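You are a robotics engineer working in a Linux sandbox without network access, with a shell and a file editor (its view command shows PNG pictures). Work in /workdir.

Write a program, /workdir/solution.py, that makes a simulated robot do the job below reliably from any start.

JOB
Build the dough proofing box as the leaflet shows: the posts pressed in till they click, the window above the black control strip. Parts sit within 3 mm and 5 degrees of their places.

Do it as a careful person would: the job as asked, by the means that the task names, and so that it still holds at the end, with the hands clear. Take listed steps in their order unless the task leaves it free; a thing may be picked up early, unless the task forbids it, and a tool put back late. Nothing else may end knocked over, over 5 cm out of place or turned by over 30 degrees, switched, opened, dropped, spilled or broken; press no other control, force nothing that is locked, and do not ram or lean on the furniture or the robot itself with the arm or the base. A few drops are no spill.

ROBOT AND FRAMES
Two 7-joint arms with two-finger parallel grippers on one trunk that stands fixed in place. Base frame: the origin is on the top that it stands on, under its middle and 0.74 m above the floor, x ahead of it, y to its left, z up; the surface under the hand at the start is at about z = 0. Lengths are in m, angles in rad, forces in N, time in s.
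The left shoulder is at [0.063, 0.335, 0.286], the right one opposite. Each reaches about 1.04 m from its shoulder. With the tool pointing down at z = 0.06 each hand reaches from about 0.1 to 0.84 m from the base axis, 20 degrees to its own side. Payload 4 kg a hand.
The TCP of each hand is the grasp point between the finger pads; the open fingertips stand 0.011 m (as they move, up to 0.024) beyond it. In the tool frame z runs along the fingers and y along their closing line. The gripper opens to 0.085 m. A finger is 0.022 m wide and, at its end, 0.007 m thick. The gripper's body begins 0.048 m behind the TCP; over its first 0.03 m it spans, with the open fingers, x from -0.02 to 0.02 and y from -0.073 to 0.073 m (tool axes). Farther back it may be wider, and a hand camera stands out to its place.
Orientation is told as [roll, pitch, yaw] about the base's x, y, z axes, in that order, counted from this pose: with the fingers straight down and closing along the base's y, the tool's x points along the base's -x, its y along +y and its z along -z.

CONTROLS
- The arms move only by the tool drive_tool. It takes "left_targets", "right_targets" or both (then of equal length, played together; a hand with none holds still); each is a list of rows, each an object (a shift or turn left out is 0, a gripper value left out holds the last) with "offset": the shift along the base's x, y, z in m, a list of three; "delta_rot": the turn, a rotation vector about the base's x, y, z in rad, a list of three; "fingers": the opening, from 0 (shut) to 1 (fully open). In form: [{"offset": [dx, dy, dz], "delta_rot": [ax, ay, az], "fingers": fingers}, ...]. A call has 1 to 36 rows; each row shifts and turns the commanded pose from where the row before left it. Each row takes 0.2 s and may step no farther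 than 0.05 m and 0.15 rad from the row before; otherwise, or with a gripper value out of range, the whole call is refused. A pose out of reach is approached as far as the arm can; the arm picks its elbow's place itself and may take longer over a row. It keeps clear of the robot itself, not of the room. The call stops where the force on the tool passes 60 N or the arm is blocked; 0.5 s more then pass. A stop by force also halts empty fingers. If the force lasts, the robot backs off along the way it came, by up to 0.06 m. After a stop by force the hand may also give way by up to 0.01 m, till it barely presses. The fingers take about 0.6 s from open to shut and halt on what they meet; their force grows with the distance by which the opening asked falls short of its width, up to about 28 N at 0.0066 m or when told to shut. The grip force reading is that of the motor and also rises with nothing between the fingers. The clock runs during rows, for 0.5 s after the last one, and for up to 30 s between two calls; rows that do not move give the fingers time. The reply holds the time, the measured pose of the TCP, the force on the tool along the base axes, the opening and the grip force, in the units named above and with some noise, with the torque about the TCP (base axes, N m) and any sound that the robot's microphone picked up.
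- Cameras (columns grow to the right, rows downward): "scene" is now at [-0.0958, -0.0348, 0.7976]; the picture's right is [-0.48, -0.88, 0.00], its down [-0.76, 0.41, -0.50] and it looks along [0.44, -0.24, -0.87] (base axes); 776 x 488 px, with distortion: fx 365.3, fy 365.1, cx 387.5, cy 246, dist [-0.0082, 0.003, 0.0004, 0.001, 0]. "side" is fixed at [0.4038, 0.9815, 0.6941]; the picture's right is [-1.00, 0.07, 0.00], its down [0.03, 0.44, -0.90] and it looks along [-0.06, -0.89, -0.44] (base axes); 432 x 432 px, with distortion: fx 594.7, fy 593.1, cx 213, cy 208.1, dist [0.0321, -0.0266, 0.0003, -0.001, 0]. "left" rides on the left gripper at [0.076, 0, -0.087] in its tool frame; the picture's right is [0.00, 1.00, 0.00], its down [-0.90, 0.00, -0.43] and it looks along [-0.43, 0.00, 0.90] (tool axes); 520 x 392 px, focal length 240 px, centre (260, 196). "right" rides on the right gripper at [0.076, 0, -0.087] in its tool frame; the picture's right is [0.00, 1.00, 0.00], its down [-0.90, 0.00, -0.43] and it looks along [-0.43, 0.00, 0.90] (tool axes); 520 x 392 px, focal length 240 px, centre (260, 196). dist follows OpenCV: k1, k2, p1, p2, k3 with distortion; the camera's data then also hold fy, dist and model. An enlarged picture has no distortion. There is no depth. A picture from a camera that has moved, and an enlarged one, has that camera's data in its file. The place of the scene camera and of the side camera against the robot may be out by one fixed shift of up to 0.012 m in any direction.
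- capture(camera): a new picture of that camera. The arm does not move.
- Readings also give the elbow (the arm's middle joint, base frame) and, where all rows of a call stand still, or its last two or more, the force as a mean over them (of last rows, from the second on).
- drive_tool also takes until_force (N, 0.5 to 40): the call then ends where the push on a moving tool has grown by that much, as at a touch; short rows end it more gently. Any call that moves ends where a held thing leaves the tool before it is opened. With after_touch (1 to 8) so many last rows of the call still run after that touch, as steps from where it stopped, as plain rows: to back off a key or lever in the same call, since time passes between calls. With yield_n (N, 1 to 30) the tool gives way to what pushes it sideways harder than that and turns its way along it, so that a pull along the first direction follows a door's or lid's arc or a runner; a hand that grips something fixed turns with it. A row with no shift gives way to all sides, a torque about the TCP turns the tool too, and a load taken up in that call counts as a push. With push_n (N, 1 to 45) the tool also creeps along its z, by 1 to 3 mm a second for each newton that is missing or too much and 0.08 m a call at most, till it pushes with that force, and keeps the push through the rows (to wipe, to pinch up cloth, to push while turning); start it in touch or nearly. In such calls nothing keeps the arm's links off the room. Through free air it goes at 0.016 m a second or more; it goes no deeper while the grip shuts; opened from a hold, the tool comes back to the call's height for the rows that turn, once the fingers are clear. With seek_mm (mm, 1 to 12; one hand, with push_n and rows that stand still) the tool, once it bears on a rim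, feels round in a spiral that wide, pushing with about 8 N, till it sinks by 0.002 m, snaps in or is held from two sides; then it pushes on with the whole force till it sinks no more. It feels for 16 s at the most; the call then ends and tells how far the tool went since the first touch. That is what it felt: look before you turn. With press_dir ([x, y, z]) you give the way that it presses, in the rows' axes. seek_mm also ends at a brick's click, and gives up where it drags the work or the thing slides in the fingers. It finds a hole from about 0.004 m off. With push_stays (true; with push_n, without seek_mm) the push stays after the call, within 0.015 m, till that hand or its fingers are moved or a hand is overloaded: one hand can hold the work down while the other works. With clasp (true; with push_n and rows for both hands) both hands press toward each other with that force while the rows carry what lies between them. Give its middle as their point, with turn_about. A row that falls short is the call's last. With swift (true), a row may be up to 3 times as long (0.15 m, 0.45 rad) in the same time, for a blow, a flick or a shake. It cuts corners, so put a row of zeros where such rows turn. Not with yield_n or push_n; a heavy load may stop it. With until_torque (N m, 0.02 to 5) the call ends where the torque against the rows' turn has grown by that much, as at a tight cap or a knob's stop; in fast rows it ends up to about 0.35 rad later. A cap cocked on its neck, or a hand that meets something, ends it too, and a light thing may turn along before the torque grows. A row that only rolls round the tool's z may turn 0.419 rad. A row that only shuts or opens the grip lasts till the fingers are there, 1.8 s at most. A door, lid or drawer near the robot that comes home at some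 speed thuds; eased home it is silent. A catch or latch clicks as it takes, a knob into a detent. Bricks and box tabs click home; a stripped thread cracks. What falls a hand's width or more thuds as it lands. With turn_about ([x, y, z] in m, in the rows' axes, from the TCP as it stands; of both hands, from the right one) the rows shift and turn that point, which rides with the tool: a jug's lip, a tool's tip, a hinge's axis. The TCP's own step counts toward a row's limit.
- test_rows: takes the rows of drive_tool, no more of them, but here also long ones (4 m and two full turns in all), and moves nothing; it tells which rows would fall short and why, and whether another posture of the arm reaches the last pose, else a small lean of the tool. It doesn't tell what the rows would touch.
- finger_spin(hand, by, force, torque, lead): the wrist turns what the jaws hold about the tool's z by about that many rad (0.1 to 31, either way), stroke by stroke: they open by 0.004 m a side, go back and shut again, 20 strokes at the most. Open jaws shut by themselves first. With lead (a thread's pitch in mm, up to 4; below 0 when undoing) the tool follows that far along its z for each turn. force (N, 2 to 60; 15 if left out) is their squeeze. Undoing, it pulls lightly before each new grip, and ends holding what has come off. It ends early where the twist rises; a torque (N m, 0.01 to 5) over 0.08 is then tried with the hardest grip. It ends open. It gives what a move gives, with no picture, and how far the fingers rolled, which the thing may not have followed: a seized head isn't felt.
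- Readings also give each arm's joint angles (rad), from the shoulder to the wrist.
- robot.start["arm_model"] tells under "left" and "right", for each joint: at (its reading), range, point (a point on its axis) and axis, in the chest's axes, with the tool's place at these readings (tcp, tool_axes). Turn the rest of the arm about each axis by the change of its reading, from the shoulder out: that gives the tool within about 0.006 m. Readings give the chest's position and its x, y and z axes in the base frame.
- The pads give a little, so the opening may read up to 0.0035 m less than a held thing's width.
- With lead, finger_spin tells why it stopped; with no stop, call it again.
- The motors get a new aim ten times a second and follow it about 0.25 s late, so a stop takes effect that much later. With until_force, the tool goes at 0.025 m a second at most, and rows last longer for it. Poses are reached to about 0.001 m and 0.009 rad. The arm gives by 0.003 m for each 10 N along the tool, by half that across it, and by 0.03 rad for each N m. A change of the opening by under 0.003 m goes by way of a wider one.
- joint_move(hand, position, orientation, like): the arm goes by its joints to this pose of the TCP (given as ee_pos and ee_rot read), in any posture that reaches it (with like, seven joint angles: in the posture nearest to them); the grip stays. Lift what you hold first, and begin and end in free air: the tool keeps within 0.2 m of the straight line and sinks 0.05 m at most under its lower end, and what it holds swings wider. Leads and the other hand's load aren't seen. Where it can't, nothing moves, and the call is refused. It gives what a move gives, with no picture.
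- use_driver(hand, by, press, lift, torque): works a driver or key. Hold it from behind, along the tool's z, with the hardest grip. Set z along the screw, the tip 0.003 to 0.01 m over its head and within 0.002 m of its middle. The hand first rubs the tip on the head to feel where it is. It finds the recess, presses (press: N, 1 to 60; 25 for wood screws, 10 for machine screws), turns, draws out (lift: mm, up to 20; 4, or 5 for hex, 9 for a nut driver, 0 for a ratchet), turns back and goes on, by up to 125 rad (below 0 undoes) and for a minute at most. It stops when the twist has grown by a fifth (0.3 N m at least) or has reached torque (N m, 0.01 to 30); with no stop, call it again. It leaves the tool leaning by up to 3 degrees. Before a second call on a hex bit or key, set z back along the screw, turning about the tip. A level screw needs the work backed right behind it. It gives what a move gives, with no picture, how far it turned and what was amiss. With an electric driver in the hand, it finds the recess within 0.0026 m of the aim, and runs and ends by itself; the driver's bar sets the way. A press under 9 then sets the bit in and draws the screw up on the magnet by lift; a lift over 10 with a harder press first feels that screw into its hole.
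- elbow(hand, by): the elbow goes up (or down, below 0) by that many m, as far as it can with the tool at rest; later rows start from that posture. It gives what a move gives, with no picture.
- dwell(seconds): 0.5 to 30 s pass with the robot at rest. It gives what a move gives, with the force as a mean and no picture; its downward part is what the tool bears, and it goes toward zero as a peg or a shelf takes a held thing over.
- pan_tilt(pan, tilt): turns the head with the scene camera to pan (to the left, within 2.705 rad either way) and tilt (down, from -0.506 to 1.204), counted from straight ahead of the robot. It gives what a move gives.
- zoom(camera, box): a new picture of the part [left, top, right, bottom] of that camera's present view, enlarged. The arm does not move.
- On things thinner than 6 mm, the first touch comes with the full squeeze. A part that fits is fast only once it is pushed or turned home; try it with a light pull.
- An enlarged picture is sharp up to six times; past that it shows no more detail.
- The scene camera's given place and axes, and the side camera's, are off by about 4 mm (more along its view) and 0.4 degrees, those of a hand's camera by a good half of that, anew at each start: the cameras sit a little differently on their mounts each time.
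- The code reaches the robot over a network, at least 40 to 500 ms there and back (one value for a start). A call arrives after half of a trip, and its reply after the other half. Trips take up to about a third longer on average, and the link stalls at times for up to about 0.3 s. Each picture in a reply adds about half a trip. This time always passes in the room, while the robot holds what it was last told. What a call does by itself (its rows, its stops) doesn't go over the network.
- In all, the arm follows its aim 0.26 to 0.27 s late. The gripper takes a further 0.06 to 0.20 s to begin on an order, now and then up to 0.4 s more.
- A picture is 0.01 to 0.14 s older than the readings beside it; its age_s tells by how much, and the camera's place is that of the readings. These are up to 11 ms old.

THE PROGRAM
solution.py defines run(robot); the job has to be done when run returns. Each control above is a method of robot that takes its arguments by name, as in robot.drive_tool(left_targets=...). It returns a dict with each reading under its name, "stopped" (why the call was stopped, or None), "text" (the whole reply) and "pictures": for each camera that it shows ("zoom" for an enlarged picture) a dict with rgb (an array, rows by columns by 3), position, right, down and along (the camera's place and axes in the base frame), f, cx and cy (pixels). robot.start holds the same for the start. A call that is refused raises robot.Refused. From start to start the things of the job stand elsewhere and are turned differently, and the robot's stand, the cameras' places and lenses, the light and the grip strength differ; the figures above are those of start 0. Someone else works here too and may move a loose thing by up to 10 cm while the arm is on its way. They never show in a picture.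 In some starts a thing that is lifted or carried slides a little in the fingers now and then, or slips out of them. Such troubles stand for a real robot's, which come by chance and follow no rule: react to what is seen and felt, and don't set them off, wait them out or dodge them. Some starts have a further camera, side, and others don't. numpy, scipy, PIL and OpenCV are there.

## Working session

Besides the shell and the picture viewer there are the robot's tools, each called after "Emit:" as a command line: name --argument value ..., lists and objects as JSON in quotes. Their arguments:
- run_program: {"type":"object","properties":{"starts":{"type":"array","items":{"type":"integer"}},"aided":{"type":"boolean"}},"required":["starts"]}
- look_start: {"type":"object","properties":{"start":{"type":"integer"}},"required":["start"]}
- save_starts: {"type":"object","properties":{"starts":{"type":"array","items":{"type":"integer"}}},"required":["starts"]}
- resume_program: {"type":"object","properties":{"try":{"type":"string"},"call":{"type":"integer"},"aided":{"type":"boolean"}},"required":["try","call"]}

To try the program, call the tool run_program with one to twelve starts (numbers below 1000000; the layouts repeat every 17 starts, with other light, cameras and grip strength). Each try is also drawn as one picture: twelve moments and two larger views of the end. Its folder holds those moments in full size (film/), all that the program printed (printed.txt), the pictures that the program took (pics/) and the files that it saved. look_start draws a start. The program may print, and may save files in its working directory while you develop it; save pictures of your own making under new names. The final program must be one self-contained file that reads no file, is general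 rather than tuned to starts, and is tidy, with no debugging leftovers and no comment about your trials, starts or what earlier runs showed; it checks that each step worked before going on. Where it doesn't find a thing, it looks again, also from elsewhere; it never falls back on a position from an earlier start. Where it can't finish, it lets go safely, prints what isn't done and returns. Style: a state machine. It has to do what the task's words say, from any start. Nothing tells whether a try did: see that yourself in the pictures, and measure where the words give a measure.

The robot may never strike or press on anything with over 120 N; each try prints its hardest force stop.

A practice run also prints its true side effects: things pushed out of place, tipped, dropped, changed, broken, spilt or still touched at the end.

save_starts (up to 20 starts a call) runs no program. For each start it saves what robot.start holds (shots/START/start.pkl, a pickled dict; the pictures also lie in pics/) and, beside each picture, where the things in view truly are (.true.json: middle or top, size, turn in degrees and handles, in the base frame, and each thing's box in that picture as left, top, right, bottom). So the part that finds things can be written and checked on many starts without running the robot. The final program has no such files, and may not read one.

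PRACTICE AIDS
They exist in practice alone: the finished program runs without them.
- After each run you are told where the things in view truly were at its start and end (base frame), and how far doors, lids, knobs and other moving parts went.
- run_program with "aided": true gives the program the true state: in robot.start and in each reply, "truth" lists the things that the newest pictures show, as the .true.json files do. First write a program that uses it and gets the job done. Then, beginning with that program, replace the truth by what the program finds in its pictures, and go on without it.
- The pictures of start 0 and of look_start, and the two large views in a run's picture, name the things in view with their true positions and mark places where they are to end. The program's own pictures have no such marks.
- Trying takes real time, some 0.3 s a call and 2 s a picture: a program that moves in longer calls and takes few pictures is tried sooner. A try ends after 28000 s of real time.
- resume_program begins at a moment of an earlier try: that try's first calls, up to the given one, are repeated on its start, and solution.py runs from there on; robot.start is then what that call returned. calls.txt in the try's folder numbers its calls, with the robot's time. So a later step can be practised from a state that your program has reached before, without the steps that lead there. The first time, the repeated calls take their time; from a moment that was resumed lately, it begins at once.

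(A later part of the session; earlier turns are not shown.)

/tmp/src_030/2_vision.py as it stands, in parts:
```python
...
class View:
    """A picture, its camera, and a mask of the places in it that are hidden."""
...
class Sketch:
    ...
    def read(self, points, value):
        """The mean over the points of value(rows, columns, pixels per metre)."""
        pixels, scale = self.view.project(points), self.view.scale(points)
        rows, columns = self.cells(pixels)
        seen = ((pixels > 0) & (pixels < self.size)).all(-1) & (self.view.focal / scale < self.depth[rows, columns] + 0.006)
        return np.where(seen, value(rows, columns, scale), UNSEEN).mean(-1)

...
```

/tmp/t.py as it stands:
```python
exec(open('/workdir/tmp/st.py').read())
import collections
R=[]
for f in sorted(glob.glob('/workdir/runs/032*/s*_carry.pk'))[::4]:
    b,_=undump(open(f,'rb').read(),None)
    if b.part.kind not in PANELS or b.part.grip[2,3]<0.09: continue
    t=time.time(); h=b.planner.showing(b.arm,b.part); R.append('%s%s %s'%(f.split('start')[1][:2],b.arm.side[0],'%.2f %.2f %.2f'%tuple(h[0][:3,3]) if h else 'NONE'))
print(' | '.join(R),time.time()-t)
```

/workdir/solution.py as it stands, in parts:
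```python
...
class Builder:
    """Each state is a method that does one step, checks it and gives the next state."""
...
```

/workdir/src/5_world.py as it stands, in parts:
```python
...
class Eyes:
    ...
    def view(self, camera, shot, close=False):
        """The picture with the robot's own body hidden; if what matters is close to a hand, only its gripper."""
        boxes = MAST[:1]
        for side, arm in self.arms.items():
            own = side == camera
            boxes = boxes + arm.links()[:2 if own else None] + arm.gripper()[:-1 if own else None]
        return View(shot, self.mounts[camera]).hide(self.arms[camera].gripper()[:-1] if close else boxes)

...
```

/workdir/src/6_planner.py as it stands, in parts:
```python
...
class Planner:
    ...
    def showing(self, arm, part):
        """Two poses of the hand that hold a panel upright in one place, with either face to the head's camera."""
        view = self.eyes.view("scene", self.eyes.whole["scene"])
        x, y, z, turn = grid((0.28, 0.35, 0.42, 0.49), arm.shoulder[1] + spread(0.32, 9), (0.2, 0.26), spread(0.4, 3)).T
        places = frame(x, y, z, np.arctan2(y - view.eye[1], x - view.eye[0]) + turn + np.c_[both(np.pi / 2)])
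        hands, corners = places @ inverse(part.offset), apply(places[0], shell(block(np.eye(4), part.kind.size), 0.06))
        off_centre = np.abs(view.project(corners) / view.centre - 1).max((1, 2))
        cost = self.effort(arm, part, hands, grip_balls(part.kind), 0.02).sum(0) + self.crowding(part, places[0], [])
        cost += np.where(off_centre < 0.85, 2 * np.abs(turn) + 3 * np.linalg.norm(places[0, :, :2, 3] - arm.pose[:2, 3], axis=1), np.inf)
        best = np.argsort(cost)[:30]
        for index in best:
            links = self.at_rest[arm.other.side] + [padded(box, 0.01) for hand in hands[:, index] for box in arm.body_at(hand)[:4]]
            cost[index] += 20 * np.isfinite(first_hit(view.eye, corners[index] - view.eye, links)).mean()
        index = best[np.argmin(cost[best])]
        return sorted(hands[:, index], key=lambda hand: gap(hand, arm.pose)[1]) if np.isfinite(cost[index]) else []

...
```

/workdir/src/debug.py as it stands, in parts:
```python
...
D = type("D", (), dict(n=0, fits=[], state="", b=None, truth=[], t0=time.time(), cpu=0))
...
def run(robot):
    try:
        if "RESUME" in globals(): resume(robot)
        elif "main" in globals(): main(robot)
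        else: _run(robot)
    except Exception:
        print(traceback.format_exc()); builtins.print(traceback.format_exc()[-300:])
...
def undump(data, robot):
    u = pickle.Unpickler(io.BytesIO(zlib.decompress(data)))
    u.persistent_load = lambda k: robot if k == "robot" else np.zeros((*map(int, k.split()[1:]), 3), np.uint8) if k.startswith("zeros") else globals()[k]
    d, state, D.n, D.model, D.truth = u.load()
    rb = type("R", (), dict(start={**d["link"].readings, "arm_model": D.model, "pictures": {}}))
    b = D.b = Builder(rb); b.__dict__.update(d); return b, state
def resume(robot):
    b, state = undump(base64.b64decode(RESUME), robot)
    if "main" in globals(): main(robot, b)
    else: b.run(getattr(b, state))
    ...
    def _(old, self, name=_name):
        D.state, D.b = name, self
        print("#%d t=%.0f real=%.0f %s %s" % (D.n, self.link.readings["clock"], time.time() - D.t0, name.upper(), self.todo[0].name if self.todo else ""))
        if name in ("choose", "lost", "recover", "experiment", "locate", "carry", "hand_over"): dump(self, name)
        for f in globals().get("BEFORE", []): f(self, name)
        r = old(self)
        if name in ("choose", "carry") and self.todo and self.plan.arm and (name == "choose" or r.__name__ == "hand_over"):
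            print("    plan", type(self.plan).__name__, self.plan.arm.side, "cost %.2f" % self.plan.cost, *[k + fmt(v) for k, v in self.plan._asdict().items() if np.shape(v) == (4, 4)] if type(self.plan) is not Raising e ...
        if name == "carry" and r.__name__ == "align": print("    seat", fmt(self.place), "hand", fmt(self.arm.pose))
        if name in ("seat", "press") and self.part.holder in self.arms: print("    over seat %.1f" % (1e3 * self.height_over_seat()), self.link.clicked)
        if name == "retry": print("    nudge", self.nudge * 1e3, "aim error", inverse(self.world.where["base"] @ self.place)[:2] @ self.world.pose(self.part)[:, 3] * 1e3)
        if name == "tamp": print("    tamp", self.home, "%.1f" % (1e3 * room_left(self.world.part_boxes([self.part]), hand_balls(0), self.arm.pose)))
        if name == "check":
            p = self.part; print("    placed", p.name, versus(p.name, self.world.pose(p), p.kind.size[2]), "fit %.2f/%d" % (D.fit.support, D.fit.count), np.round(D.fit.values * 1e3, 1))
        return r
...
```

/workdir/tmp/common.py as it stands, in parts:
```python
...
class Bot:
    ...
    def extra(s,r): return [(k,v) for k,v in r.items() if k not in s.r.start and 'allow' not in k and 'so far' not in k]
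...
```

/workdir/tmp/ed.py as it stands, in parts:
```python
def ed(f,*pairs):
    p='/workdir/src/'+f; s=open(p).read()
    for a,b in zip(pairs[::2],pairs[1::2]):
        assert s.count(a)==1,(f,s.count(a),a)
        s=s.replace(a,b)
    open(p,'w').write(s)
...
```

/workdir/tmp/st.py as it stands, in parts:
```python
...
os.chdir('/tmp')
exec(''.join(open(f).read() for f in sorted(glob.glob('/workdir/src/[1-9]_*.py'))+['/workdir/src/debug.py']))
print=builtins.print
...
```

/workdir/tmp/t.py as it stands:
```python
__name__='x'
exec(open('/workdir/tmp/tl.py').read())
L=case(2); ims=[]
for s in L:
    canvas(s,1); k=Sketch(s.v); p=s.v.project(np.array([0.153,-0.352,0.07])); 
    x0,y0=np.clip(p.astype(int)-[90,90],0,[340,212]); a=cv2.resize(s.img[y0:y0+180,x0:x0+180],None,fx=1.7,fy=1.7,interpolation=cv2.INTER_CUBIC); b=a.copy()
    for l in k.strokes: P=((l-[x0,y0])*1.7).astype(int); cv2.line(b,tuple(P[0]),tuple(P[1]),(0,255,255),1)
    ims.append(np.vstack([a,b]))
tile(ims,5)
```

```bash
cd /workdir; cat src/4_arm.py; ls runs | tail -12
```

```text
# ---------------------------------------------------------------- the robot's shape

TOOL_TO_HAND = np.diag([1.0, -1.0, -1.0])
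FULL_OPENING = 0.085
CAMERA = np.array([0.0757, 0, 0.087])
MAST = [Box(frame(0.02, 0, 0.05), np.array([0.07, 0.045, 0.06])),
        Box(frame(-0.06, 0, 0.45, 0, -0.15), np.array([0.05, 0.035, 0.4]))]


def hand_boxes(pose, opening):
    """The gripper's fingers, links and palm, and its camera last."""
    boxes = []
    for side in both(1):
        pad = side * (opening / 2 + 0.005)
        boxes.append(Box(pose @ frame(0, pad, 0.002), np.array([0.012, 0.006, 0.026])))
        boxes.append(Box(pose @ frame(0, pad + side * 0.008, 0.03), np.array([0.021, 0.012, 0.022])))
        boxes.append(Box(pose @ frame(0, side * (opening / 4 + 0.036), 0.055), np.array([0.021, 0.022, 0.028])))
    boxes.append(Box(pose @ frame(0, 0, 0.1), np.array([0.033, 0.045, 0.042])))
    boxes.append(Box(pose @ frame(0.07, 0, 0.12), np.array([0.04, 0.045, 0.05])))
    return boxes


class Chain:
    """An arm's kinematics, for many sets of joint angles at once."""

    def __init__(self, model, chest):
        self.rest = np.array(model["at"])
        self.range = np.array(model["range"])
        self.axes = unit(np.array(model["axis"]) @ chest[:3, :3].T)
        self.points = apply(chest, model["point"])
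        self.hand = np.eye(4)
        self.hand[:3, :3] = Rotation.from_matrix(np.array(model["tool_axes"]).T).as_matrix() @ TOOL_TO_HAND
        self.hand[:3, 3] = model["tcp"]
        self.hand = chest @ self.hand
        self.cross = np.cross(np.eye(3), self.axes[:, None])

    def forward(self, angles):
        """The hand's poses, and a point and the axis of each joint."""
        pose = np.tile(np.eye(4), (len(angles), 1, 1))
        points, axes = [], []
        for change, point, axis, cross in zip((angles - self.rest).T[:, :, None, None], self.points, self.axes, self.cross):
            points.append(pose[:, :3, :3] @ point + pose[:, :3, 3])
            axes.append(pose[:, :3, :3] @ axis)
            joint = np.tile(np.eye(4), (len(angles), 1, 1))
            joint[:, :3, :3] += np.sin(change) * cross + (1 - np.cos(change)) * (cross @ cross)
            joint[:, :3, 3] = point - joint[:, :3, :3] @ point
            pose = pose @ joint
        return pose @ self.hand, np.stack(points, 1), np.stack(axes, 1)

    def follow(self, angles, paths, swivel=True):
        """Follows paths of stations with the least joint motion, as the arm's own control does.

        Gives the joint angles and the joints' points along each path, and its worst miss.
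        """
        targets = posed(paths)
        angles = np.broadcast_to(angles, (len(paths), 7))
        hand, points, axes = self.forward(angles)
        trail, worst = [], np.zeros(len(paths))

        def error(target):
            turn = np.cross(hand[:, :3, :3], target[:, :3, :3], axis=1).sum(2) / 2
            return np.concatenate([target[:, :3, 3] - hand[:, :3, 3], turn], 1)

        for target in np.moveaxis(targets, 1, 0):
            for _ in range(2):
                jacobian = np.concatenate([np.cross(axes, hand[:, None, :3, 3] - points), axes], 2)
                jacobian[:, 2] *= swivel
                normal = jacobian.transpose(0, 2, 1) @ jacobian + 1e-4 * np.eye(6)
                change = (jacobian @ np.linalg.solve(normal, error(target)[..., None]))[..., 0]
                angles = np.clip(angles + np.clip(change, -0.5, 0.5), *self.range.T)
                hand, points, axes = self.forward(angles)
            worst = np.maximum(worst, np.linalg.norm(error(target) * [1, 1, 1, 0.2, 0.2, 0.2], axis=1))
            trail.append((angles, points))
        return *(np.stack(values, 1) for values in zip(*trail)), worst

    def upright(self, stations):
        """The joint angles that reach each station with the elbow straight up and the wrist least twisted."""
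        azimuth = np.arctan2(*(stations[:, :2] - self.points[0, :2]).T[::-1])
        angles = np.tile([0, 0.3, 0, 1.7, 0, np.pi - 2, 0], (len(stations), 1))
        angles[:, 0] = azimuth * np.sign(self.axes[0, 2])
        start, end = station(self.forward(angles)[0]), stations.copy()
        end[:, 3] = start[:, 3] + wrap(end[:, 3] - start[:, 3])
        return self.follow(angles, between(start, end, 12), swivel=False)[0][:, -1]

    def strain(self, angles):
        """A cost that grows as joints near their limits, or the wrist straightens, along each path."""
        low = (angles - np.maximum(self.range[:, 0], [-9, -9, -9, -9, -9, 0.15, -9])) / [0.5, 0.3, 0.5, 0.55, 0.5, 0.3, 0.5]
        high = (self.range[:, 1] - angles) / [0.5, 0.3, 0.5, 0.17, 0.5, 0.3, 0.5]
        room = np.minimum(low, high).min(1)
        return np.where(room.min(1) < 0.15, np.inf, 5 * (np.maximum(1 - room, 0) ** 2).sum(1))

    def boxes(self, angles):
        """The column, upper arm, forearm and wrist."""
        hand, points, _ = (value[0] for value in self.forward(np.array([angles])))
        ends = [points[0] * [1, 1, 0], points[1], points[3], points[5], apply(hand, [0, 0, 0.17])]
        return [rod(start, end, 0.05) for start, end in zip(ends, ends[1:])]


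# Balls (x, y, z, radius) that enclose a hand, in its frame: behind the fingers, and roughly as a whole.
PALM_BALLS = np.array([(0, 0, 0.072, 0.024), (0, 0, 0.1, 0.045), (0.085, 0, 0.1, 0.03), (0, 0, 0.165, 0.047),
                       (0.05, -0.022, 0.155, 0.028), (0.05, 0.022, 0.155, 0.028), (0, 0, 0.24, 0.048)])
HAND_BALLS = np.concatenate([grid(0, both(0.035), -0.003, 0.018), grid(0, both(0.047), 0.05, 0.028), PALM_BALLS[1:]])


def finger_length(opening):
    """How far the fingertips stand beyond the TCP."""
    return 0.024 - 0.013 * (opening / FULL_OPENING) ** 2


def hand_balls(opening):
    """Balls that closely enclose a hand whose fingers stand this far apart."""
    pad, tip = opening / 2, -finger_length(opening)
    return np.concatenate([grid(spread(0.0075, 3), both(pad + 0.0037), (tip + 0.0037, tip + 0.011), 0.0037),
                           grid(both(0.005), both(pad + 0.007), (tip + 0.02, tip + 0.032), 0.007),
                           grid(both(0.008), both(pad + 0.013), tip + 0.05, 0.013),
                           grid(0, both(pad / 2 + 0.031), 0.06, 0.022), PALM_BALLS])


ROW_STEP, ROW_TURN, MOST_ROWS = 0.044, 0.14, 36
LIFTS = (0, 0.025, 0.05, 0.09, 0.13, 0.17, 0.22)


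class Trouble(Exception):
    """A step can't be carried out."""


class Dropped(Trouble):
    """The part has left the fingers."""


class Stuck(Trouble):
    """The job can't go on."""


def rows_needed(start, end):
    """How many full rows lie between two stations."""
    change = end - start
    turn = np.abs(change[..., 3]) + np.linalg.norm(change[..., 4:], axis=-1)
    return np.maximum(np.linalg.norm(change[..., :3], axis=-1) / ROW_STEP, turn / ROW_TURN)


def between(start, end, count):
    """Evenly spaced stations after each start, up to its end."""
    return start[..., None, :] + (end - start)[..., None, :] * np.linspace(0, 1, count + 1)[1:, None]


def eased(leg, pace):
    """Stations along a leg, one a row, that speed up from its start and slow down to its end."""
    marks = np.concatenate([[0], np.cumsum(rows_needed(leg[:-1], leg[1:]))]) / pace
    count = int(np.ceil(marks[-1] + 2)) if marks[-1] > 0.6 else 1
    speed = np.minimum(np.minimum(np.arange(1, count + 1), np.arange(count, 0, -1)) / 3, 1)
    return np.column_stack([np.interp(np.cumsum(speed) / speed.sum() * marks[-1], marks, column) for column in leg.T])


class Link:
    """The robot's controls, its latest readings, and whether it has heard a part click home."""

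    def __init__(self, robot):
        self.robot, self.readings, self.clicked = robot, robot.start, False

    def call(self, control, **arguments):
        try:
            reply = getattr(self.robot, control)(**arguments)
        except self.robot.Refused as refusal:
            raise Trouble(f"{control} was refused: {refusal}") from refusal
        if "left_ee_pos" in reply:
            self.readings = reply
        self.clicked |= "snap" in str(reply.get("heard"))
        return reply


class Arm:
    """One arm: its readings, the cost of its postures and its moves. A station is (x, y, z, yaw, pitch, roll)."""

    def __init__(self, link, side):
        self.link, self.side, self.other = link, side, None
        self.outward = 1 if side == "left" else -1
        chest = np.eye(4)
        chest[:3] = np.column_stack([*link.readings["chest axes"], link.readings["chest position"]])
        self.chain = Chain(link.readings["arm_model"][side], chest)
        self.shoulder = self.chain.points[0, :2]

    def reading(self, name):
        return self.link.readings[f"{self.side}_{name}"]

    @property
    def pose(self):
        return rigid(self.reading("ee_pos"), Rotation.from_euler("xyz", self.reading("ee_rot")).as_rotvec()) @ frame(yaw=np.pi)

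    @property
    def angles(self):
        return np.array(self.reading("joint angles"))

    def links(self):
        return self.chain.boxes(self.angles)

    def gripper(self):
        return hand_boxes(self.pose, self.reading("opening"))

    def body(self):
        """The arm and its hand, with the margin that the robot keeps between its arms."""
        return [padded(box, 0.017) for box in self.links() + self.gripper()[-4:]]

    def body_at(self, pose):
        """The arm and its shut hand, as they would stand at this pose."""
        return self.chain.boxes(self.chain.upright(station(pose)[None])[0]) + hand_boxes(pose, 0)[-4:]

    def clearance(self, paths, joints, boxes, balls=HAND_BALLS):
        """How close the forearm, and the balls that ride on the hand, come to the boxes along each path."""
        elbow, wrist = joints[:, :, 3:4], joints[:, :, 5:6]
        forearm = elbow + (wrist - elbow) * np.linspace(0, 1, 4)[:, None]
        centres = np.concatenate([apply(posed(paths), balls[:, :3]), forearm], 2).reshape(len(paths), -1, 3)
        radii = np.tile(np.concatenate([balls[:, 3], [0.06, 0.05, 0.05, 0.055]]), paths.shape[1])
        return np.min([(distance(box, centres) - radii).min(1) for box in boxes], 0)

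    def rate(self, stations, boxes, rise=0.0, things=()):
        """The cost of coming down on each station from that far above; infinite where the arm can't.

        Hand and forearm keep clear of the boxes, the forearm of the things too.
        """
        high = stations + [0, 0, rise, 0, 0, 0]
        paths = np.concatenate([high[:, None], between(high, stations, 4)], 1)
        angles, joints, miss = self.chain.follow(self.chain.upright(high), paths)
        room = np.minimum(self.clearance(paths, joints, boxes),
                          self.clearance(paths[:, -1:], joints[:, -1:], [TABLE_TOP, *things], HAND_BALLS[:0]))
        cost = self.chain.strain(angles) + 6 * np.maximum(1 - room / 0.04, 0) ** 2 + 0.1 * angles[:, -1, 6] ** 2
        return np.where((miss > 0.003) | (room < 0), np.inf, cost)

    def relax(self, boxes):
        """Brings an elbow that has drifted to the side back up, if the joints' way there is clear."""
        goal = self.chain.upright(station(self.pose)[None])
        hands, joints, _ = self.chain.forward(between(self.angles, goal[0], 8))
        drifted = np.abs(self.angles - goal[0])[[2, 4]].max() > 0.45 and np.isfinite(self.chain.strain(goal[None])[0])
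        if drifted and self.clearance(station(hands)[None], joints[None], boxes)[0] > 0.02:
            with contextlib.suppress(Trouble):
                self.link.call("joint_move", hand=self.side, position=self.reading("ee_pos"),
                               orientation=self.reading("ee_rot"), like=goal[0].tolist())

    def route(self, goal, fixed, loose, load, lowest):
        """Three legs to the goal: up, round the shoulder and down, clear of the fixed and over the loose boxes."""
        ends = np.array([station(self.pose), goal])
        radial = ends[:, :2] - self.shoulder
        polar = np.column_stack([np.linalg.norm(radial, axis=1), np.arctan2(radial[:, 1], radial[:, 0]), ends[:, 2:]])
        turn = wrap(goal[3] - ends[0, 3])
        hump = np.sin(np.linspace(0, np.pi, 21))
        best = (np.inf, None)
        for bulges in ((0,), (-0.24, -0.16, -0.08, 0.08, 0.16)):
            options = grid((turn, turn - np.copysign(2 * np.pi, turn)), lowest + np.array(LIFTS), bulges)
            tops = np.tile(polar, (len(options), 1, 1))
            tops[:, :, 2] = np.maximum(tops[:, :, 2], options[:, 1:2])
            tops[:, 1, 3] = ends[0, 3] + options[:, 0]
            sweep = np.concatenate([tops[:, :1], between(tops[:, 0], tops[:, 1], 20)], 1)
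            radius, azimuth = sweep[..., 0] + options[:, 2:] * hump, sweep[..., 1]
            sweep[..., :2] = self.shoulder + radius[..., None] * np.stack([np.cos(azimuth), np.sin(azimuth)], -1)
            last = sweep[:, -1].copy()
            last[:, 2] = goal[2]
            paths = np.concatenate([between(ends[0], sweep[:, 0], 4), sweep[:, 1:], between(sweep[:, -1], last, 4)], 1)
            angles, joints, miss = self.chain.follow(self.angles, paths)
            level = slice(3, 24)
            room = np.minimum(self.clearance(paths, joints, fixed),
                              self.clearance(paths[:, level], joints[:, level], fixed + loose, np.vstack([HAND_BALLS, load])))
            penalty = 40 * np.maximum(1 - room / 0.03, 0) ** 2 + 2 * np.minimum(self.chain.strain(angles), 20)
            penalty += 8 * np.maximum(np.abs(angles[:, -1, 2]) - 0.8, 0)
            cost = np.where((miss > 0.01) | (room < -0.01), np.inf,
                            penalty + 2 * angles[:, -1, 6] ** 2 + rows_needed(paths[:, :-1], paths[:, 1:]).sum(1))
            index = np.argmin(cost)
            if cost[index] < best[0]:
                best = (cost[index], [sweep[index, :1], sweep[index, 1:], last[index, None]])
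                if penalty[index] < 2:
                    break
        if best[1] is None:
            raise Trouble(f"the {self.side} arm has no clear way")
        return best[1]

    def drive(self, legs, pace=1.0, fingers=None, **options):
        """Moves along legs of stations, counted from the measured pose. Gives why it stopped, or None."""
        poses, last = [self.pose], station(self.pose)
        for leg in legs:
            leg = np.vstack([last, leg])
            leg[:, 3] = np.unwrap(leg[:, 3])
            if rows_needed(leg[:-1], leg[1:]).sum() > 0.02 or len(legs) == 1:
                poses += list(posed(eased(leg, pace)))
                last = leg[-1]
        rows = [{"offset": (new[:3, 3] - old[:3, 3]).tolist(),
                 "delta_rot": Rotation.from_matrix(new[:3, :3] @ old[:3, :3].T).as_rotvec().tolist()}
                for old, new in zip(poses, poses[1:] + poses[-1:])]
        if fingers is not None:
            rows[0]["fingers"] = min(fingers / FULL_OPENING, 1.0)
        for first in range(0, len(rows), MOST_ROWS):
            reply = self.link.call("drive_tool", **{f"{self.side}_targets": rows[first:first + MOST_ROWS]}, **options)
            if reply["stopped"]:
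                return reply["stopped"]
        return None

    def move(self, pose, **options):
        return self.drive([station(pose)], **options)

    def settle(self, pose):
        """Takes out what the play in the joints has left between the hand and this pose."""
        for _ in range(3):
            shift, turn = gap(self.pose, pose)
            if (shift < 0.0004 and turn < 0.003) or self.move(pose):
                break

    def touch(self, shift, force):
        """Moves slowly by this shift at most, till the hand meets something. Tells whether it did."""
        return bool(self.move(frame(*shift) @ self.pose, pace=0.05, until_force=force))

    def load(self):
        """The mean force and the torque on the hand at rest."""
        self.link.call("dwell", seconds=0.5)
        return np.array([self.reading("mean force"), self.reading("torque")])

    def set_fingers(self, opening):
        self.link.call("drive_tool", **{f"{self.side}_targets": [{"fingers": min(opening / FULL_OPENING, 1.0)}]})

030_start65
030_start66
030_start67
031_start64
032_start68
032_start69
032_start72
032_start74
032_start78
032_start80
032_start82
032_start83
```

```bash
cd /workdir; python3 - <<'E'
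exec(open('tmp/ed.py').read())
ed('6_planner.py','view = self.eyes.view("scene", self.eyes.whole["scene"])','view = View(self.eyes.whole["scene"], self.eyes.mounts["scene"])')
E
grep -n 'view = View' src/6_planner.py; python3 /tmp/t.py; ls runs/032_start68/*carry.pk runs/032_start74/*carry.pk runs/032_start80/*carry.pk | xargs -n1 basename | tr '\n' ' '; bash tmp/sm2.sh 032 | cut -c1-900
```

```text
240:        view = View(self.eyes.whole["scene"], self.eyes.mounts["scene"])
68l 0.28 0.01 0.31 | 68r 0.31 -0.29 0.32 | 68r 0.35 0.01 0.31 | 68l 0.35 0.01 0.31 | 68r 0.50 -0.40 0.32 | 72r 0.28 -0.09 0.37 | 72r 0.29 -0.22 0.31 | 74l 0.28 0.33 0.37 | 74l 0.28 0.33 0.33 | 74r 0.35 -0.01 0.37 | 80r 0.28 -0.25 0.31 | 80r 0.28 -0.25 0.31 | 83l 0.42 -0.01 0.31 | 83l 0.35 0.17 0.37 | 83l 0.35 0.17 0.37 0.8286159038543701
s057_carry.pk s081_carry.pk s105_carry.pk s1076_carry.pk s1079_carry.pk s1093_carry.pk s1153_carry.pk s1197_carry.pk s1228_carry.pk s1272_carry.pk s129_carry.pk s1403_carry.pk s1503_carry.pk s153_carry.pk s1602_carry.pk s1703_carry.pk s177_carry.pk s1799_carry.pk s1902_carry.pk s2001_carry.pk s202_carry.pk s2102_carry.pk s244_carry.pk s256_carry.pk s310_carry.pk s354_carry.pk s452_carry.pk s560_carry.pk s654_carry.pk s754_carry.pk s850_carry.pk s954_carry.pk s055_carry.pk s080_carry.pk s105_carry.pk s132_carry.pk s157_carry.pk s183_carry.pk s208_carry.pk s319_carry.pk s349_carry.pk s391_carry.pk s486_carry.pk s548_carry.pk s553_carry.pk s567_carry.pk s603_carry.pk s706_carry.pk s736_carry.pk s780_carry.pk s783_carry.pk s787_carry.pk s800_carry.pk s848_carry.pk s055_carry.pk s079_carry.pk s104_carry.pk s128_carry.pk s154_carry.pk s179_carry.pk s204_carry.pk s246_carry.pk s277_carry.pk s317_carry.pk s350_carry.pk s393_carry.pk s425_carry.pk s468_carry.pk s565_carry.pk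 s577_carry.pk s591_carry.pk s603_carry.pk s617_carry.pk s629_carry.pk s643_carry.pk s655_carry.pk s669_carry.pk s681_carry.pk s695_carry.pk == 032_start68
inj 
 LOST back panel#204 locate205 [T 0.45 -0.13 0.019 e1] Scoo-r21 Meet-l6 hand_ov244 r2 PLACED inj 
 LOST side panel 1#312 locate313 [T 0.26 -0.07 0.052 e1] Scoo-r8 r6 {side panel 1 won't go} recover445 set_dow448 {right arm has no clear} recover449 r1 PLACED locate487 [T 0.30 -0.13 0.027 e0] locate521 [T 0.30 -0.13 0.027 e0] r6 {side panel 1 won't go} recover647 set_dow650 r6 {side panel 1 won't go} recover747 set_dow750 r6 {side panel 1 won't go} recover843 set_dow846 r6 {side panel 1 won't go} recover947 set_dow950 r3 locate1017 [T 0.44 -0.37 0.001 e1] tip_up1062 catch1070 hand_ov1076 {left arm has no clear} recover1076 hand_ov1079 r2 inj 
 LOST side panel 2#1155 locate1156 [T 0.27 -0.22 0.066 e1] Scoo-l11 PLACED inj 
 LOST window#1230 locate1231 [T 0.34 -0.14 0.036 e1] Scoo-r10 r6 {window won't go in} recover1357 set_dow1360 
 LOST window#1362 locate1363 [T 0.27 -0.58 0.026 e1] Scoo-r14 r6 {window won't go in} recover1495 set_dow1499 {right arm has no clear} recover1500 r6 {window won't go in} recover1595 set_dow1598 {right arm has no clear} recover1599 r6 {window won't go in} recover1695 set_dow1699 r6 {window won't go in} recover1792 set_dow1795 r6 {window won't go in} recover1894 set_dow1898 r6 {window won't go in} recover1994 set_dow1997 r6 {window won't go in} recover2094 set_dow2098 r6 {window won't go in} recover2196 set_dow2199 
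 LOST window#2201 locate2202 [T 0.52 -0.66 0.001 e1] {many tries with the window} give_up2233 
 Not done: window, lid
== 032_start69

 LOST pan#52 locate53 [T 0.41 -0.42 0.014 e2] Fetc-r0 PLACED inj 
 LOST back panel#243 locate244 [T 0.37 0.22 0.022 e0] Scoo-r23 Meet-l4 hand_ov284 PLACED inj 
 LOST side panel 1#333 locate334 [F 0.37 -0.11 0.086 e6] [F 0.58 0.06 0.053 e269] [T 0.37 -0.12 0.091 e11] Fetc-r0 r6 {side panel 1 won't go} recover493 set_dow497 
 LOST side panel 1#500 locate501 [T 0.66 -0.34 0.002 e0] Drag-r36 locate537 [T 0.49 -0.29 0.001 e1] Rais-r26 tip_up581 catch589 Meet-l5 hand_ov595 {left arm has no clear} recover595 {left arm has no clear} recover596 {left arm has no clear} recover596 {left arm has no clear} recover596 {left arm has no clear} recover596 {left arm has no clear} recover596 {left arm has no clear} recover596 {left arm has no clear} recover596 {left arm has no clear} recover596 {many tries with the side} give_up596 set_dow596 let_go596 {left arm has no clear} 
 Not done: side panel 1, side panel 2, window, lid
== 032_start72

 LOST post 4#185 locate186 [T 0.40 -0.18 0.009 e1] Fetc-r16 PLACED inj 
 LOST back panel#249 locate250 [T 0.34 -0.38 0.082 e10] Fetc-r0 inj 
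 LOST side panel 1#295 locate296 [T 0.30 -0.17 0.032 e0] Scoo-r11 PLACED inj 
 LOST side panel 2#367 locate368 [T 0.22 -0.19 0.060 e0] Fetc-r5 PLACED inj 
 LOST window#442 locate443 [T 0.17 -0.23 0.018 e1] Scoo-r17 {right arm has no clear} recover483 r1 PLACED 
 LOST lid#528 locate529 [T 0.09 -0.63 0.019 e1] Fetc-r1 PLACED
== 032_start74
{left arm has no clear} recover40 inj 
 LOST back panel#210 locate211 [T 0.39 0.10 0.020 e1] Scoo-l11 locate244 [T 0.39 0.10 0.020 e1] Scoo-r15 locate279 [T 0.39 0.10 0.020 e1] Scoo-l15 PLACED inj 
 LOST side panel 1#351 locate352 [T 0.39 0.14 0.018 e2] Scoo-l15 r6 {side panel 1 won't go} recover478 set_dow481 
 LOST side panel 1#487 locate488 [T 0.10 0.19 0.002 e1] Rais-r22 tip_up534 catch542 Meet-l5 hand_ov548 {left arm has no clear} recover548 Meet-l6 hand_ov553 PLACED inj 
 LOST side panel 2#605 locate606 [F 0.12 0.02 0.159 e33] [F 0.24 -0.03 0.079 e91] [F 0.23 0.03 0.059 e110] [T 0.14 0.00 0.170 e1] Fetc-r5 PLACED inj 
 LOST window#738 locate739 [T 0.23 0.13 0.022 e2] Scoo-l23 Meet-r4 hand_ov780 {left arm has no clear} recover780 Meet-r4 hand_ov783 {left arm has no clear} recover784 Meet-r5 hand_ov787 r1 PLACED
== 032_start78
inj 
 LOST back panel#205 locate206 [T 0.35 -0.20 0.021 e1] {arm can take the back} give_up236 
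 Not done: back panel, side panel 1, side panel 2, window, lid
== 032_start80
inj 
 LOST back panel#206 locate207 [T 0.33 -0.40 0.021 e1] Scoo-r10 PLACED inj 
 LOST side panel 1#279 locate280 [T 0.29 -0.24 0.065 e0] Fetc-r2 PLACED inj 
 LOST side panel 2#352 locate353 [T 0.27 -0.37 0.031 e1] Scoo-r14 PLACED inj 
 LOST window#427 locate428 [T 0.21 -0.31 0.034 e1] Scoo-r8 r6 {window won't go in} recover558 set_dow561 {right arm didn't arrive (stopped} recover562 Meet-l41 hand_ov565 Meet-r41 hand_ov577 Meet-l41 hand_ov591 Meet-r41 hand_ov603 Meet-l41 hand_ov617 Meet-r41 hand_ov629 Meet-l41 hand_ov643 Meet-r41 hand_ov655 Meet-l41 hand_ov669 Meet-r41 hand_ov681 Meet-l41 hand_ov695 {many tries with the window} give_up695 set_dow695 let_go698 
 Not done: window, lid
== 032_start82
inj 
 LOST back panel#213 locate214 [T 0.37 0.26 0.002 e2] Rais-r10 let_lie256 locate258 [T 0.37 0.29 0.002 e1] Drag-r83 locate295 [T 0.39 0.25 0.002 e1] Drag-l21 locate331 [T 0.39 0.22 0.002 e1] Rais-r12 tip_up372 let_lie375 locate377 [T 0.39 0.24 0.002 e1] {arm can take the back} give_up408 
 Not done: back panel, side panel 1, side panel 2, window, lid
== 032_start83
inj 
 LOST back panel#204 locate205 [T 0.38 0.19 0.065 e1] Fetc-l0 PLACED inj 
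 LOST side panel 1#271 locate272 [T 0.33 0.07 0.063 e1] Fetc-l1 PLACED inj 
 LOST side panel 2#341 locate342 [F 0.53 -0.16 0.067 e259] [F 0.53 -0.10 0.056 e232] [F 0.53 -0.19 0.067 e274] [F 0.57 -0.03 0.061 e252] [F 0.57 -0.25 0.057 e339] [F 0.55 -0.17 0.067 e276] {right arm didn't arrive (None)} recover485 locate487 [F 0.53 -0.15 0.079 e252] [F 0.53 -0.11 0.075 e228] [F 0.53 -0.18 0.074 e271] [F 0.62 -0.12 0.138 e321] [T 0.57 -0.12 0.054 e270] Drag-l48 locate598 [F 0.60 -0.14 0.144 e332] [F 0.62 -0.02 0.136 e321] [F 0.60 -0.08 0.147 e308] [T 0.57 -0.12 0.054 e289] Drag-r86 locate697 [F 0.61 -0.04 0.142 e321] [F 0.59 -0.06 0.146 e298] [F 0.58 -0.03 0.070 e280] [F 0.57 -0.12 0.054 e291] [F 0.55 -0.16 0.067 e288] [F 0.57 -0.25 0.055 e361] [F 0.57 -0.03 0.062 e270] {right arm didn't arrive (None)} recover884 locate888 [F 0.57 -0.03 0.061 e273] [F 0.62 -0.03 0.140 e327] [F 0.57 -0.03 0.060 e273] [F 0.57 -0.12 0.055 e289] [F 0.55 -0.17 0.067 e292] [F 0.57 -0.03 0.061
```

```bash
cd /workdir; cat > build.sh <<'E'
#!/bin/bash
# build.sh [clean | extra.py [state.pk ...]]
cd /workdir; cat src/[1-9]_*.py > solution.py
if [ "$1" != clean ]; then cat src/debug.py >> solution.py
  for a in "$@"; do case $a in *.py) cat $a >> solution.py;; *.pk) echo "RESUME = globals().get('RESUME', []) + ['$(base64 -w0 $a)']" >> solution.py;; esac; done
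fi
python3 -c "import solution" && wc -l solution.py
E
python3 - <<'E'
exec(open('tmp/ed.py').read())
ed('debug.py','''    b, state = undump(base64.b64decode(RESUME), robot)
''','''    def off(data):
        r = undump(base64.b64decode(data), robot)[0].link.readings
        return sum(np.linalg.norm(np.subtract(r[k], robot.start[k])) for k in ("left_joint angles", "right_joint angles")) + abs(r["clock"] - robot.start["clock"]) / 1000
    b, state = undump(base64.b64decode(min(RESUME, key=off)), robot); D.first = D.n
''','''        if name in ("choose", "lost",''','''        if D.n - getattr(D, "first", 0) > globals().get("LIMIT", 1300): raise SystemError("call limit")
        if name in ("choose", "lost",''')
E
cat > tmp/one.py <<'E'

LIMIT = 150
def main(robot, b):
    b.unsure = True
    b.todo[:] = b.todo[:1]
    b.finish = lambda: None
    b.run(b.carry)
E
./build.sh tmp/one.py runs/032_start68/s354_carry.pk runs/032_start74/s391_carry.pk runs/032_start80/s468_carry.pk; ls -la solution.py
```

```text
2566 solution.py
-rw-r--r-- 1 agent agent 166433 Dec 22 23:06 solution.py
```

Emit:
resume_program --try "032_start68" --call 354 --aided true

```text
start 68: the program ran to its end; ended at 668 s after 0 calls; force stops 0; side effects: proof side1 is still touched; picture: runs/033_start68/film.png
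truly, at the start (base frame, m): proofer base middle [0.264, -0.252, 0.02], turned 158.0 degrees; water pan middle [0.336, -0.731, 0.008], turned -141.0 degrees; slatted rack middle [0.499, -0.672, 0.015], turned 120.0 degrees; proofer lid middle [0.206, -0.543, 0.019], turned 170.0 degrees; clear window panel middle [0.209, 0.02, 0.065], turned -108.0 degrees; short side panel middle [0.249, 0.006, 0.065], turned -108.0 degrees; short side panel middle [0.289, -0.007, 0.065], turned -108.0 degrees; long back panel middle [0.329, -0.02, 0.065], turned -108.0 degrees; corner post middle [0.461, 0.189, 0.076], turned -103.0 degrees; corner post middle [0.448, 0.135, 0.076], turned -103.0 degrees; corner post middle [0.436, 0.081, 0.076], turned -103.0 degrees; corner post middle [0.423, 0.028, 0.076], turned -103.0 degrees; leaflet middle [0.607, -0.253, 0.133], turned -95.0 degrees; post stand middle [0.442, 0.108, 0.013], turned -103.0 degrees; panel stand middle [0.269, 0.0, 0.015], turned -108.0 degrees; crank knob middle [0.469, 0.25, 0.021], turned 90.0 degrees
truly, at the end (base frame, m): proofer base middle [0.264, -0.252, 0.02], turned 158.0 degrees; water pan middle [0.263, -0.251, 0.042], turned 158.0 degrees; slatted rack middle [0.264, -0.252, 0.049], turned 158.0 degrees; proofer lid middle [0.206, -0.543, 0.019], turned 170.0 degrees; clear window panel middle [0.203, 0.023, 0.065], turned -109.0 degrees; short side panel middle [0.242, 0.009, 0.065], turned -109.0 degrees; short side panel middle [0.266, -0.074, 0.102], turned -108.0 degrees; long back panel middle [0.236, -0.317, 0.091], turned 158.0 degrees; corner post middle [0.149, -0.281, 0.082], turned 68.0 degrees; corner post middle [0.202, -0.151, 0.082], turned -112.0 degrees; corner post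 middle [0.378, -0.223, 0.082], turned 158.0 degrees; corner post middle [0.326, -0.352, 0.082], turned 158.0 degrees; panel stand middle [0.265, 0.002, 0.015], turned -109.0 degrees; post stand middle [0.442, 0.108, 0.013], turned -103.0 degrees; leaflet middle [0.609, -0.253, 0.133], turned -95.0 degrees; feed worm middle [0.279, 0.26, 0.016], turned -90.0 degrees
art.get("arm_model") or D.model, D.truth)); open("s%03d_%s.pk" % (D.n, state), "wb").write(zlib.compress(f.getvalue()))
                      ~~~~~~~~~~^^^^^^^^^^^^^^^^^^^^^^^^^^^^^^^^^^^^^^^^^^^^^^^^^^^^^^^^^^^^^^^^^^^^^^^^^^^^^^^^^^^
AttributeError: Can't get local object 'main.<locals>.<lambda>'
```

Emit:
resume_program --try "032_start74" --call 391 --aided true

```text
start 74: the program ran to its end; ended at 773 s after 0 calls; force stops 0; side effects: proof side1 is still touched; picture: runs/034_start74/film.png
truly, at the start (base frame, m): proofer base middle [0.233, 0.0, 0.02], turned 180.0 degrees; water pan middle [0.271, -0.477, 0.008], turned -63.0 degrees; slatted rack middle [0.441, -0.385, 0.015], turned 85.0 degrees; proofer lid middle [0.253, -0.29, 0.019], turned -92.0 degrees; clear window panel middle [0.199, 0.279, 0.065], turned -51.0 degrees; short side panel middle [0.232, 0.305, 0.065], turned -51.0 degrees; short side panel middle [0.265, 0.331, 0.065], turned -51.0 degrees; long back panel middle [0.298, 0.358, 0.065], turned -51.0 degrees; corner post middle [0.431, 0.37, 0.076], turned -92.0 degrees; corner post middle [0.429, 0.315, 0.076], turned -92.0 degrees; corner post middle [0.427, 0.261, 0.076], turned -92.0 degrees; corner post middle [0.424, 0.206, 0.076], turned -92.0 degrees; post stand middle [0.428, 0.288, 0.013], turned -92.0 degrees; crank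 knob middle [0.419, 0.5, 0.021], turned 90.0 degrees; spindle middle [0.429, 0.595, 0.085], turned -90.0 degrees; leaflet middle [0.593, -0.045, 0.133], turned -90.0 degrees
truly, at the end (base frame, m): proofer base middle [0.233, 0.0, 0.02], turned 179.0 degrees; water pan middle [0.232, 0.001, 0.042], turned -1.0 degrees; slatted rack middle [0.232, 0.0, 0.049], turned 180.0 degrees; proofer lid middle [0.253, -0.29, 0.019], turned -92.0 degrees; clear window panel middle [0.199, 0.279, 0.065], turned -51.0 degrees; short side panel middle [0.232, 0.305, 0.065], turned -51.0 degrees; short side panel middle [0.392, 0.126, 0.078], turned -64.0 degrees; long back panel middle [0.233, -0.069, 0.091], turned -1.0 degrees; corner post middle [0.137, -0.069, 0.082], turned 180.0 degrees; corner post middle [0.138, 0.071, 0.082], turned 179.0 degrees; corner post middle [0.327, -0.071, 0.082], turned -91.0 degrees; corner post middle [0.328, 0.069, 0.082], turned -91.0 degrees; post stand middle [0.433, 0.292, 0.013], turned -90.0 degrees; leaflet middle [0.593, -0.045, 0.133], turned -90.0 degrees; panel stand middle [0.248, 0.318, 0.015], turned -51.0 degrees; crank knob middle [0.419, 0.5, 0.021], turned 90.0 degrees
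art.get("arm_model") or D.model, D.truth)); open("s%03d_%s.pk" % (D.n, state), "wb").write(zlib.compress(f.getvalue()))
                      ~~~~~~~~~~^^^^^^^^^^^^^^^^^^^^^^^^^^^^^^^^^^^^^^^^^^^^^^^^^^^^^^^^^^^^^^^^^^^^^^^^^^^^^^^^^^^
AttributeError: Can't get local object 'main.<locals>.<lambda>'
```

Emit:
resume_program --try "032_start80" --call 468 --aided true

```text
start 80: the program ran to its end; ended at 1030 s after 0 calls; force stops 0; side effects: proof window is still touched; proof side1 was dropped, not set down; proof side0 was dropped, not set down; proof window was dropped, not set down; picture: runs/035_start80/film.png
truly, at the start (base frame, m): proofer base middle [0.231, -0.518, 0.02], turned 142.0 degrees; water pan middle [0.312, -1.044, 0.008], turned -88.0 degrees; slatted rack middle [0.557, -0.856, 0.015], turned -78.0 degrees; proofer lid middle [0.24, -0.823, 0.019], turned -161.0 degrees; clear window panel middle [0.21, -0.216, 0.065], turned -107.0 degrees; short side panel middle [0.25, -0.228, 0.065], turned -107.0 degrees; short side panel middle [0.29, -0.241, 0.065], turned -107.0 degrees; long back panel middle [0.331, -0.253, 0.065], turned -107.0 degrees; corner post middle [0.461, -0.198, 0.076], turned -89.0 degrees; corner post middle [0.461, -0.253, 0.076], turned -89.0 degrees; corner post middle [0.462, -0.308, 0.076], turned -89.0 degrees; corner post middle [0.463, -0.363, 0.076], turned -89.0 degrees; spindle middle [0.479, 0.045, 0.085], turned -90.0 degrees; crank knob middle [0.469, -0.05, 0.021], turned 90.0 degrees; leaflet middle [0.632, -0.531, 0.133], turned -94.0 degrees; spindle stand middle [0.479, 0.045, 0.013], turned 90.0 degrees
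truly, at the end (base frame, m): proofer base middle [0.236, -0.521, 0.02], turned 139.0 degrees; water pan middle [0.237, -0.521, 0.042], turned 139.0 degrees; slatted rack middle [0.236, -0.522, 0.049], turned 139.0 degrees; proofer lid middle [0.24, -0.823, 0.019], turned -161.0 degrees; clear window panel middle [0.255, -0.312, 0.065], turned -156.0 degrees; short side panel middle [0.165, -0.459, 0.091], turned 49.0 degrees; short side panel middle [0.309, -0.583, 0.091], turned 49.0 degrees; long back panel middle [0.19, -0.574, 0.091], turned -41.0 degrees; corner post middle [0.21, -0.406, 0.082], turned -41.0 degrees; corner post middle [0.119, -0.512, 0.082], turned 139.0 degrees; corner post middle [0.262, -0.636, 0.082], turned 139.0 degrees; corner post middle [0.354, -0.53, 0.082], turned -41.0 degrees; panel stand middle [0.273, -0.228, 0.015], turned -106.0 degrees; post stand middle [0.463, -0.28, 0.013], turned -89.0 degrees; feed worm middle [0.279, -0.04, 0.016], turned -90.0 degrees; spindle cap middle [0.369, -0.03, 0.009], turned 90.0 degrees
art.get("arm_model") or D.model, D.truth)); open("s%03d_%s.pk" % (D.n, state), "wb").write(zlib.compress(f.getvalue()))
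                      ~~~~~~~~~~^^^^^^^^^^^^^^^^^^^^^^^^^^^^^^^^^^^^^^^^^^^^^^^^^^^^^^^^^^^^^^^^^^^^^^^^^^^^^^^^^^^
AttributeError: Can't get local object 'main.<locals>.<lambda>'
```

```bash
cd /workdir; cat > tmp/one.py <<'E'

LIMIT = 150
Builder.finish = lambda self: None
def main(robot, b):
    b.unsure = True
    b.todo[:] = b.todo[:1]
    b.run(b.carry)
E
./build.sh tmp/one.py runs/032_start68/s354_carry.pk runs/032_start74/s391_carry.pk runs/032_start80/s468_carry.pk; ls -la solution.py
```

```text
2566 solution.py
-rw-r--r-- 1 agent agent 166440 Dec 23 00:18 solution.py
```

Emit:
resume_program --try "032_start68" --call 354 --aided true

```text
start 68: the program ran to its end; ended at 721 s after 22 calls; force stops 0; side effects: none; picture: runs/036_start68/film.png
truly, at the start (base frame, m): proofer base middle [0.264, -0.252, 0.02], turned 158.0 degrees; water pan middle [0.336, -0.731, 0.008], turned -141.0 degrees; slatted rack middle [0.499, -0.672, 0.015], turned 120.0 degrees; proofer lid middle [0.206, -0.543, 0.019], turned 170.0 degrees; clear window panel middle [0.209, 0.02, 0.065], turned -108.0 degrees; short side panel middle [0.249, 0.006, 0.065], turned -108.0 degrees; short side panel middle [0.289, -0.007, 0.065], turned -108.0 degrees; long back panel middle [0.329, -0.02, 0.065], turned -108.0 degrees; corner post middle [0.461, 0.189, 0.076], turned -103.0 degrees; corner post middle [0.448, 0.135, 0.076], turned -103.0 degrees; corner post middle [0.436, 0.081, 0.076], turned -103.0 degrees; corner post middle [0.423, 0.028, 0.076], turned -103.0 degrees; leaflet middle [0.607, -0.253, 0.133], turned -95.0 degrees; post stand middle [0.442, 0.108, 0.013], turned -103.0 degrees; panel stand middle [0.269, 0.0, 0.015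], turned -108.0 degrees; crank knob middle [0.469, 0.25, 0.021], turned 90.0 degrees
truly, at the end (base frame, m): proofer base middle [0.264, -0.252, 0.02], turned 158.0 degrees; water pan middle [0.263, -0.251, 0.042], turned 158.0 degrees; slatted rack middle [0.264, -0.252, 0.049], turned 158.0 degrees; proofer lid middle [0.206, -0.543, 0.019], turned 170.0 degrees; clear window panel middle [0.203, 0.023, 0.065], turned -109.0 degrees; short side panel middle [0.242, 0.009, 0.065], turned -109.0 degrees; short side panel middle [0.352, -0.287, 0.091], turned -112.0 degrees; long back panel middle [0.236, -0.317, 0.091], turned 158.0 degrees; corner post middle [0.149, -0.281, 0.082], turned 68.0 degrees; corner post middle [0.202, -0.151, 0.082], turned -112.0 degrees; corner post middle [0.378, -0.223, 0.082], turned 158.0 degrees; corner post middle [0.326, -0.352, 0.082], turned 158.0 degrees; leaflet middle [0.609, -0.253, 0.133], turned -95.0 degrees; mill foot middle [0.349, 0.68, 0.075], turned -90.0 degrees; grind spacer middle [0.269, 0.505, 0.005], turned -90.0 degrees; cone burr middle [0.269, 0.43, 0.012], turned -90.0 degrees
The proofing box is built.
```

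Emit:
resume_program --try "032_start74" --call 391 --aided true

```text
start 74: the program ran to its end; ended at 906 s after 64 calls; force stops 0; side effects: none; picture: runs/037_start74/film.png
truly, at the start (base frame, m): proofer base middle [0.233, 0.0, 0.02], turned 180.0 degrees; water pan middle [0.271, -0.477, 0.008], turned -63.0 degrees; slatted rack middle [0.441, -0.385, 0.015], turned 85.0 degrees; proofer lid middle [0.253, -0.29, 0.019], turned -92.0 degrees; clear window panel middle [0.199, 0.279, 0.065], turned -51.0 degrees; short side panel middle [0.232, 0.305, 0.065], turned -51.0 degrees; short side panel middle [0.265, 0.331, 0.065], turned -51.0 degrees; long back panel middle [0.298, 0.358, 0.065], turned -51.0 degrees; corner post middle [0.431, 0.37, 0.076], turned -92.0 degrees; corner post middle [0.429, 0.315, 0.076], turned -92.0 degrees; corner post middle [0.427, 0.261, 0.076], turned -92.0 degrees; corner post middle [0.424, 0.206, 0.076], turned -92.0 degrees; post stand middle [0.428, 0.288, 0.013], turned -92.0 degrees; crank knob middle [0.419, 0.5, 0.021], turned 90.0 degrees; spindle middle [0.429, 0.595, 0.085], turned -90.0 degrees; leaflet middle [0.593, -0.045, 0.133], turned -90.0 degrees
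truly, at the end (base frame, m): proofer base middle [0.233, 0.0, 0.02], turned 179.0 degrees; water pan middle [0.232, 0.001, 0.042], turned -1.0 degrees; slatted rack middle [0.232, 0.0, 0.049], turned 180.0 degrees; proofer lid middle [0.253, -0.29, 0.019], turned -92.0 degrees; clear window panel middle [0.199, 0.279, 0.065], turned -51.0 degrees; short side panel middle [0.232, 0.305, 0.065], turned -51.0 degrees; short side panel middle [0.137, 0.002, 0.091], turned 89.0 degrees; long back panel middle [0.233, -0.069, 0.091], turned -1.0 degrees; corner post middle [0.137, -0.069, 0.082], turned 180.0 degrees; corner post middle [0.138, 0.071, 0.082], turned 179.0 degrees; corner post middle [0.327, -0.071, 0.082], turned -91.0 degrees; corner post middle [0.328, 0.069, 0.082], turned -91.0 degrees; panel stand middle [0.248, 0.318, 0.015], turned -51.0 degrees
Trouble: the side panel 1 may have slid in the fingers
The proofing box is built.
```

Emit:
resume_program --try "032_start80" --call 468 --aided true

```text
start 80: the program ran to its end; ended at 1385 s after 168 calls; force stops 0; side effects: proof side1 was dropped, not set down; proof side0 was dropped, not set down; proof window was dropped, not set down; picture: runs/038_start80/film.png
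truly, at the start (base frame, m): proofer base middle [0.231, -0.518, 0.02], turned 142.0 degrees; water pan middle [0.312, -1.044, 0.008], turned -88.0 degrees; slatted rack middle [0.557, -0.856, 0.015], turned -78.0 degrees; proofer lid middle [0.24, -0.823, 0.019], turned -161.0 degrees; clear window panel middle [0.21, -0.216, 0.065], turned -107.0 degrees; short side panel middle [0.25, -0.228, 0.065], turned -107.0 degrees; short side panel middle [0.29, -0.241, 0.065], turned -107.0 degrees; long back panel middle [0.331, -0.253, 0.065], turned -107.0 degrees; corner post middle [0.461, -0.198, 0.076], turned -89.0 degrees; corner post middle [0.461, -0.253, 0.076], turned -89.0 degrees; corner post middle [0.462, -0.308, 0.076], turned -89.0 degrees; corner post middle [0.463, -0.363, 0.076], turned -89.0 degrees; spindle middle [0.479, 0.045, 0.085], turned -90.0 degrees; crank knob middle [0.469, -0.05, 0.021], turned 90.0 degrees; leaflet middle [0.632, -0.531, 0.133], turned -94.0 degrees; spindle stand middle [0.479, 0.045, 0.013], turned 90.0 degrees
truly, at the end (base frame, m): proofer base middle [0.236, -0.521, 0.02], turned 139.0 degrees; water pan middle [0.237, -0.521, 0.042], turned 139.0 degrees; slatted rack middle [0.236, -0.522, 0.049], turned 139.0 degrees; proofer lid middle [0.24, -0.823, 0.019], turned -161.0 degrees; clear window panel middle [0.348, -0.362, 0.057], turned -135.0 degrees; short side panel middle [0.165, -0.459, 0.091], turned 49.0 degrees; short side panel middle [0.309, -0.583, 0.091], turned 49.0 degrees; long back panel middle [0.19, -0.574, 0.091], turned -41.0 degrees; corner post middle [0.21, -0.406, 0.082], turned -41.0 degrees; corner post middle [0.119, -0.512, 0.082], turned 139.0 degrees; corner post middle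 [0.262, -0.636, 0.082], turned 139.0 degrees; corner post middle [0.354, -0.53, 0.082], turned -41.0 degrees; post stand middle [0.463, -0.28, 0.013], turned -89.0 degrees; leaflet middle [0.632, -0.531, 0.133], turned -94.0 degrees; panel stand middle [0.273, -0.228, 0.015], turned -106.0 degrees; copper hopper middle [0.304, 0.75, 0.023], turned -90.0 degrees
Trouble: the window may have slid in the fingers
Trouble: the base isn't where it was
                ~^^^^^^^^^^^^^^^^^^^^
  File "solution.py", line 2540, in _
    if D.n - getattr(D, "first", 0) > globals().get("LIMIT", 1300): raise SystemError("call limit")
                                                                    ^^^^^^^^^^^^^^^^^^^^^^^^^^^^^^^
SystemError: call limit
```

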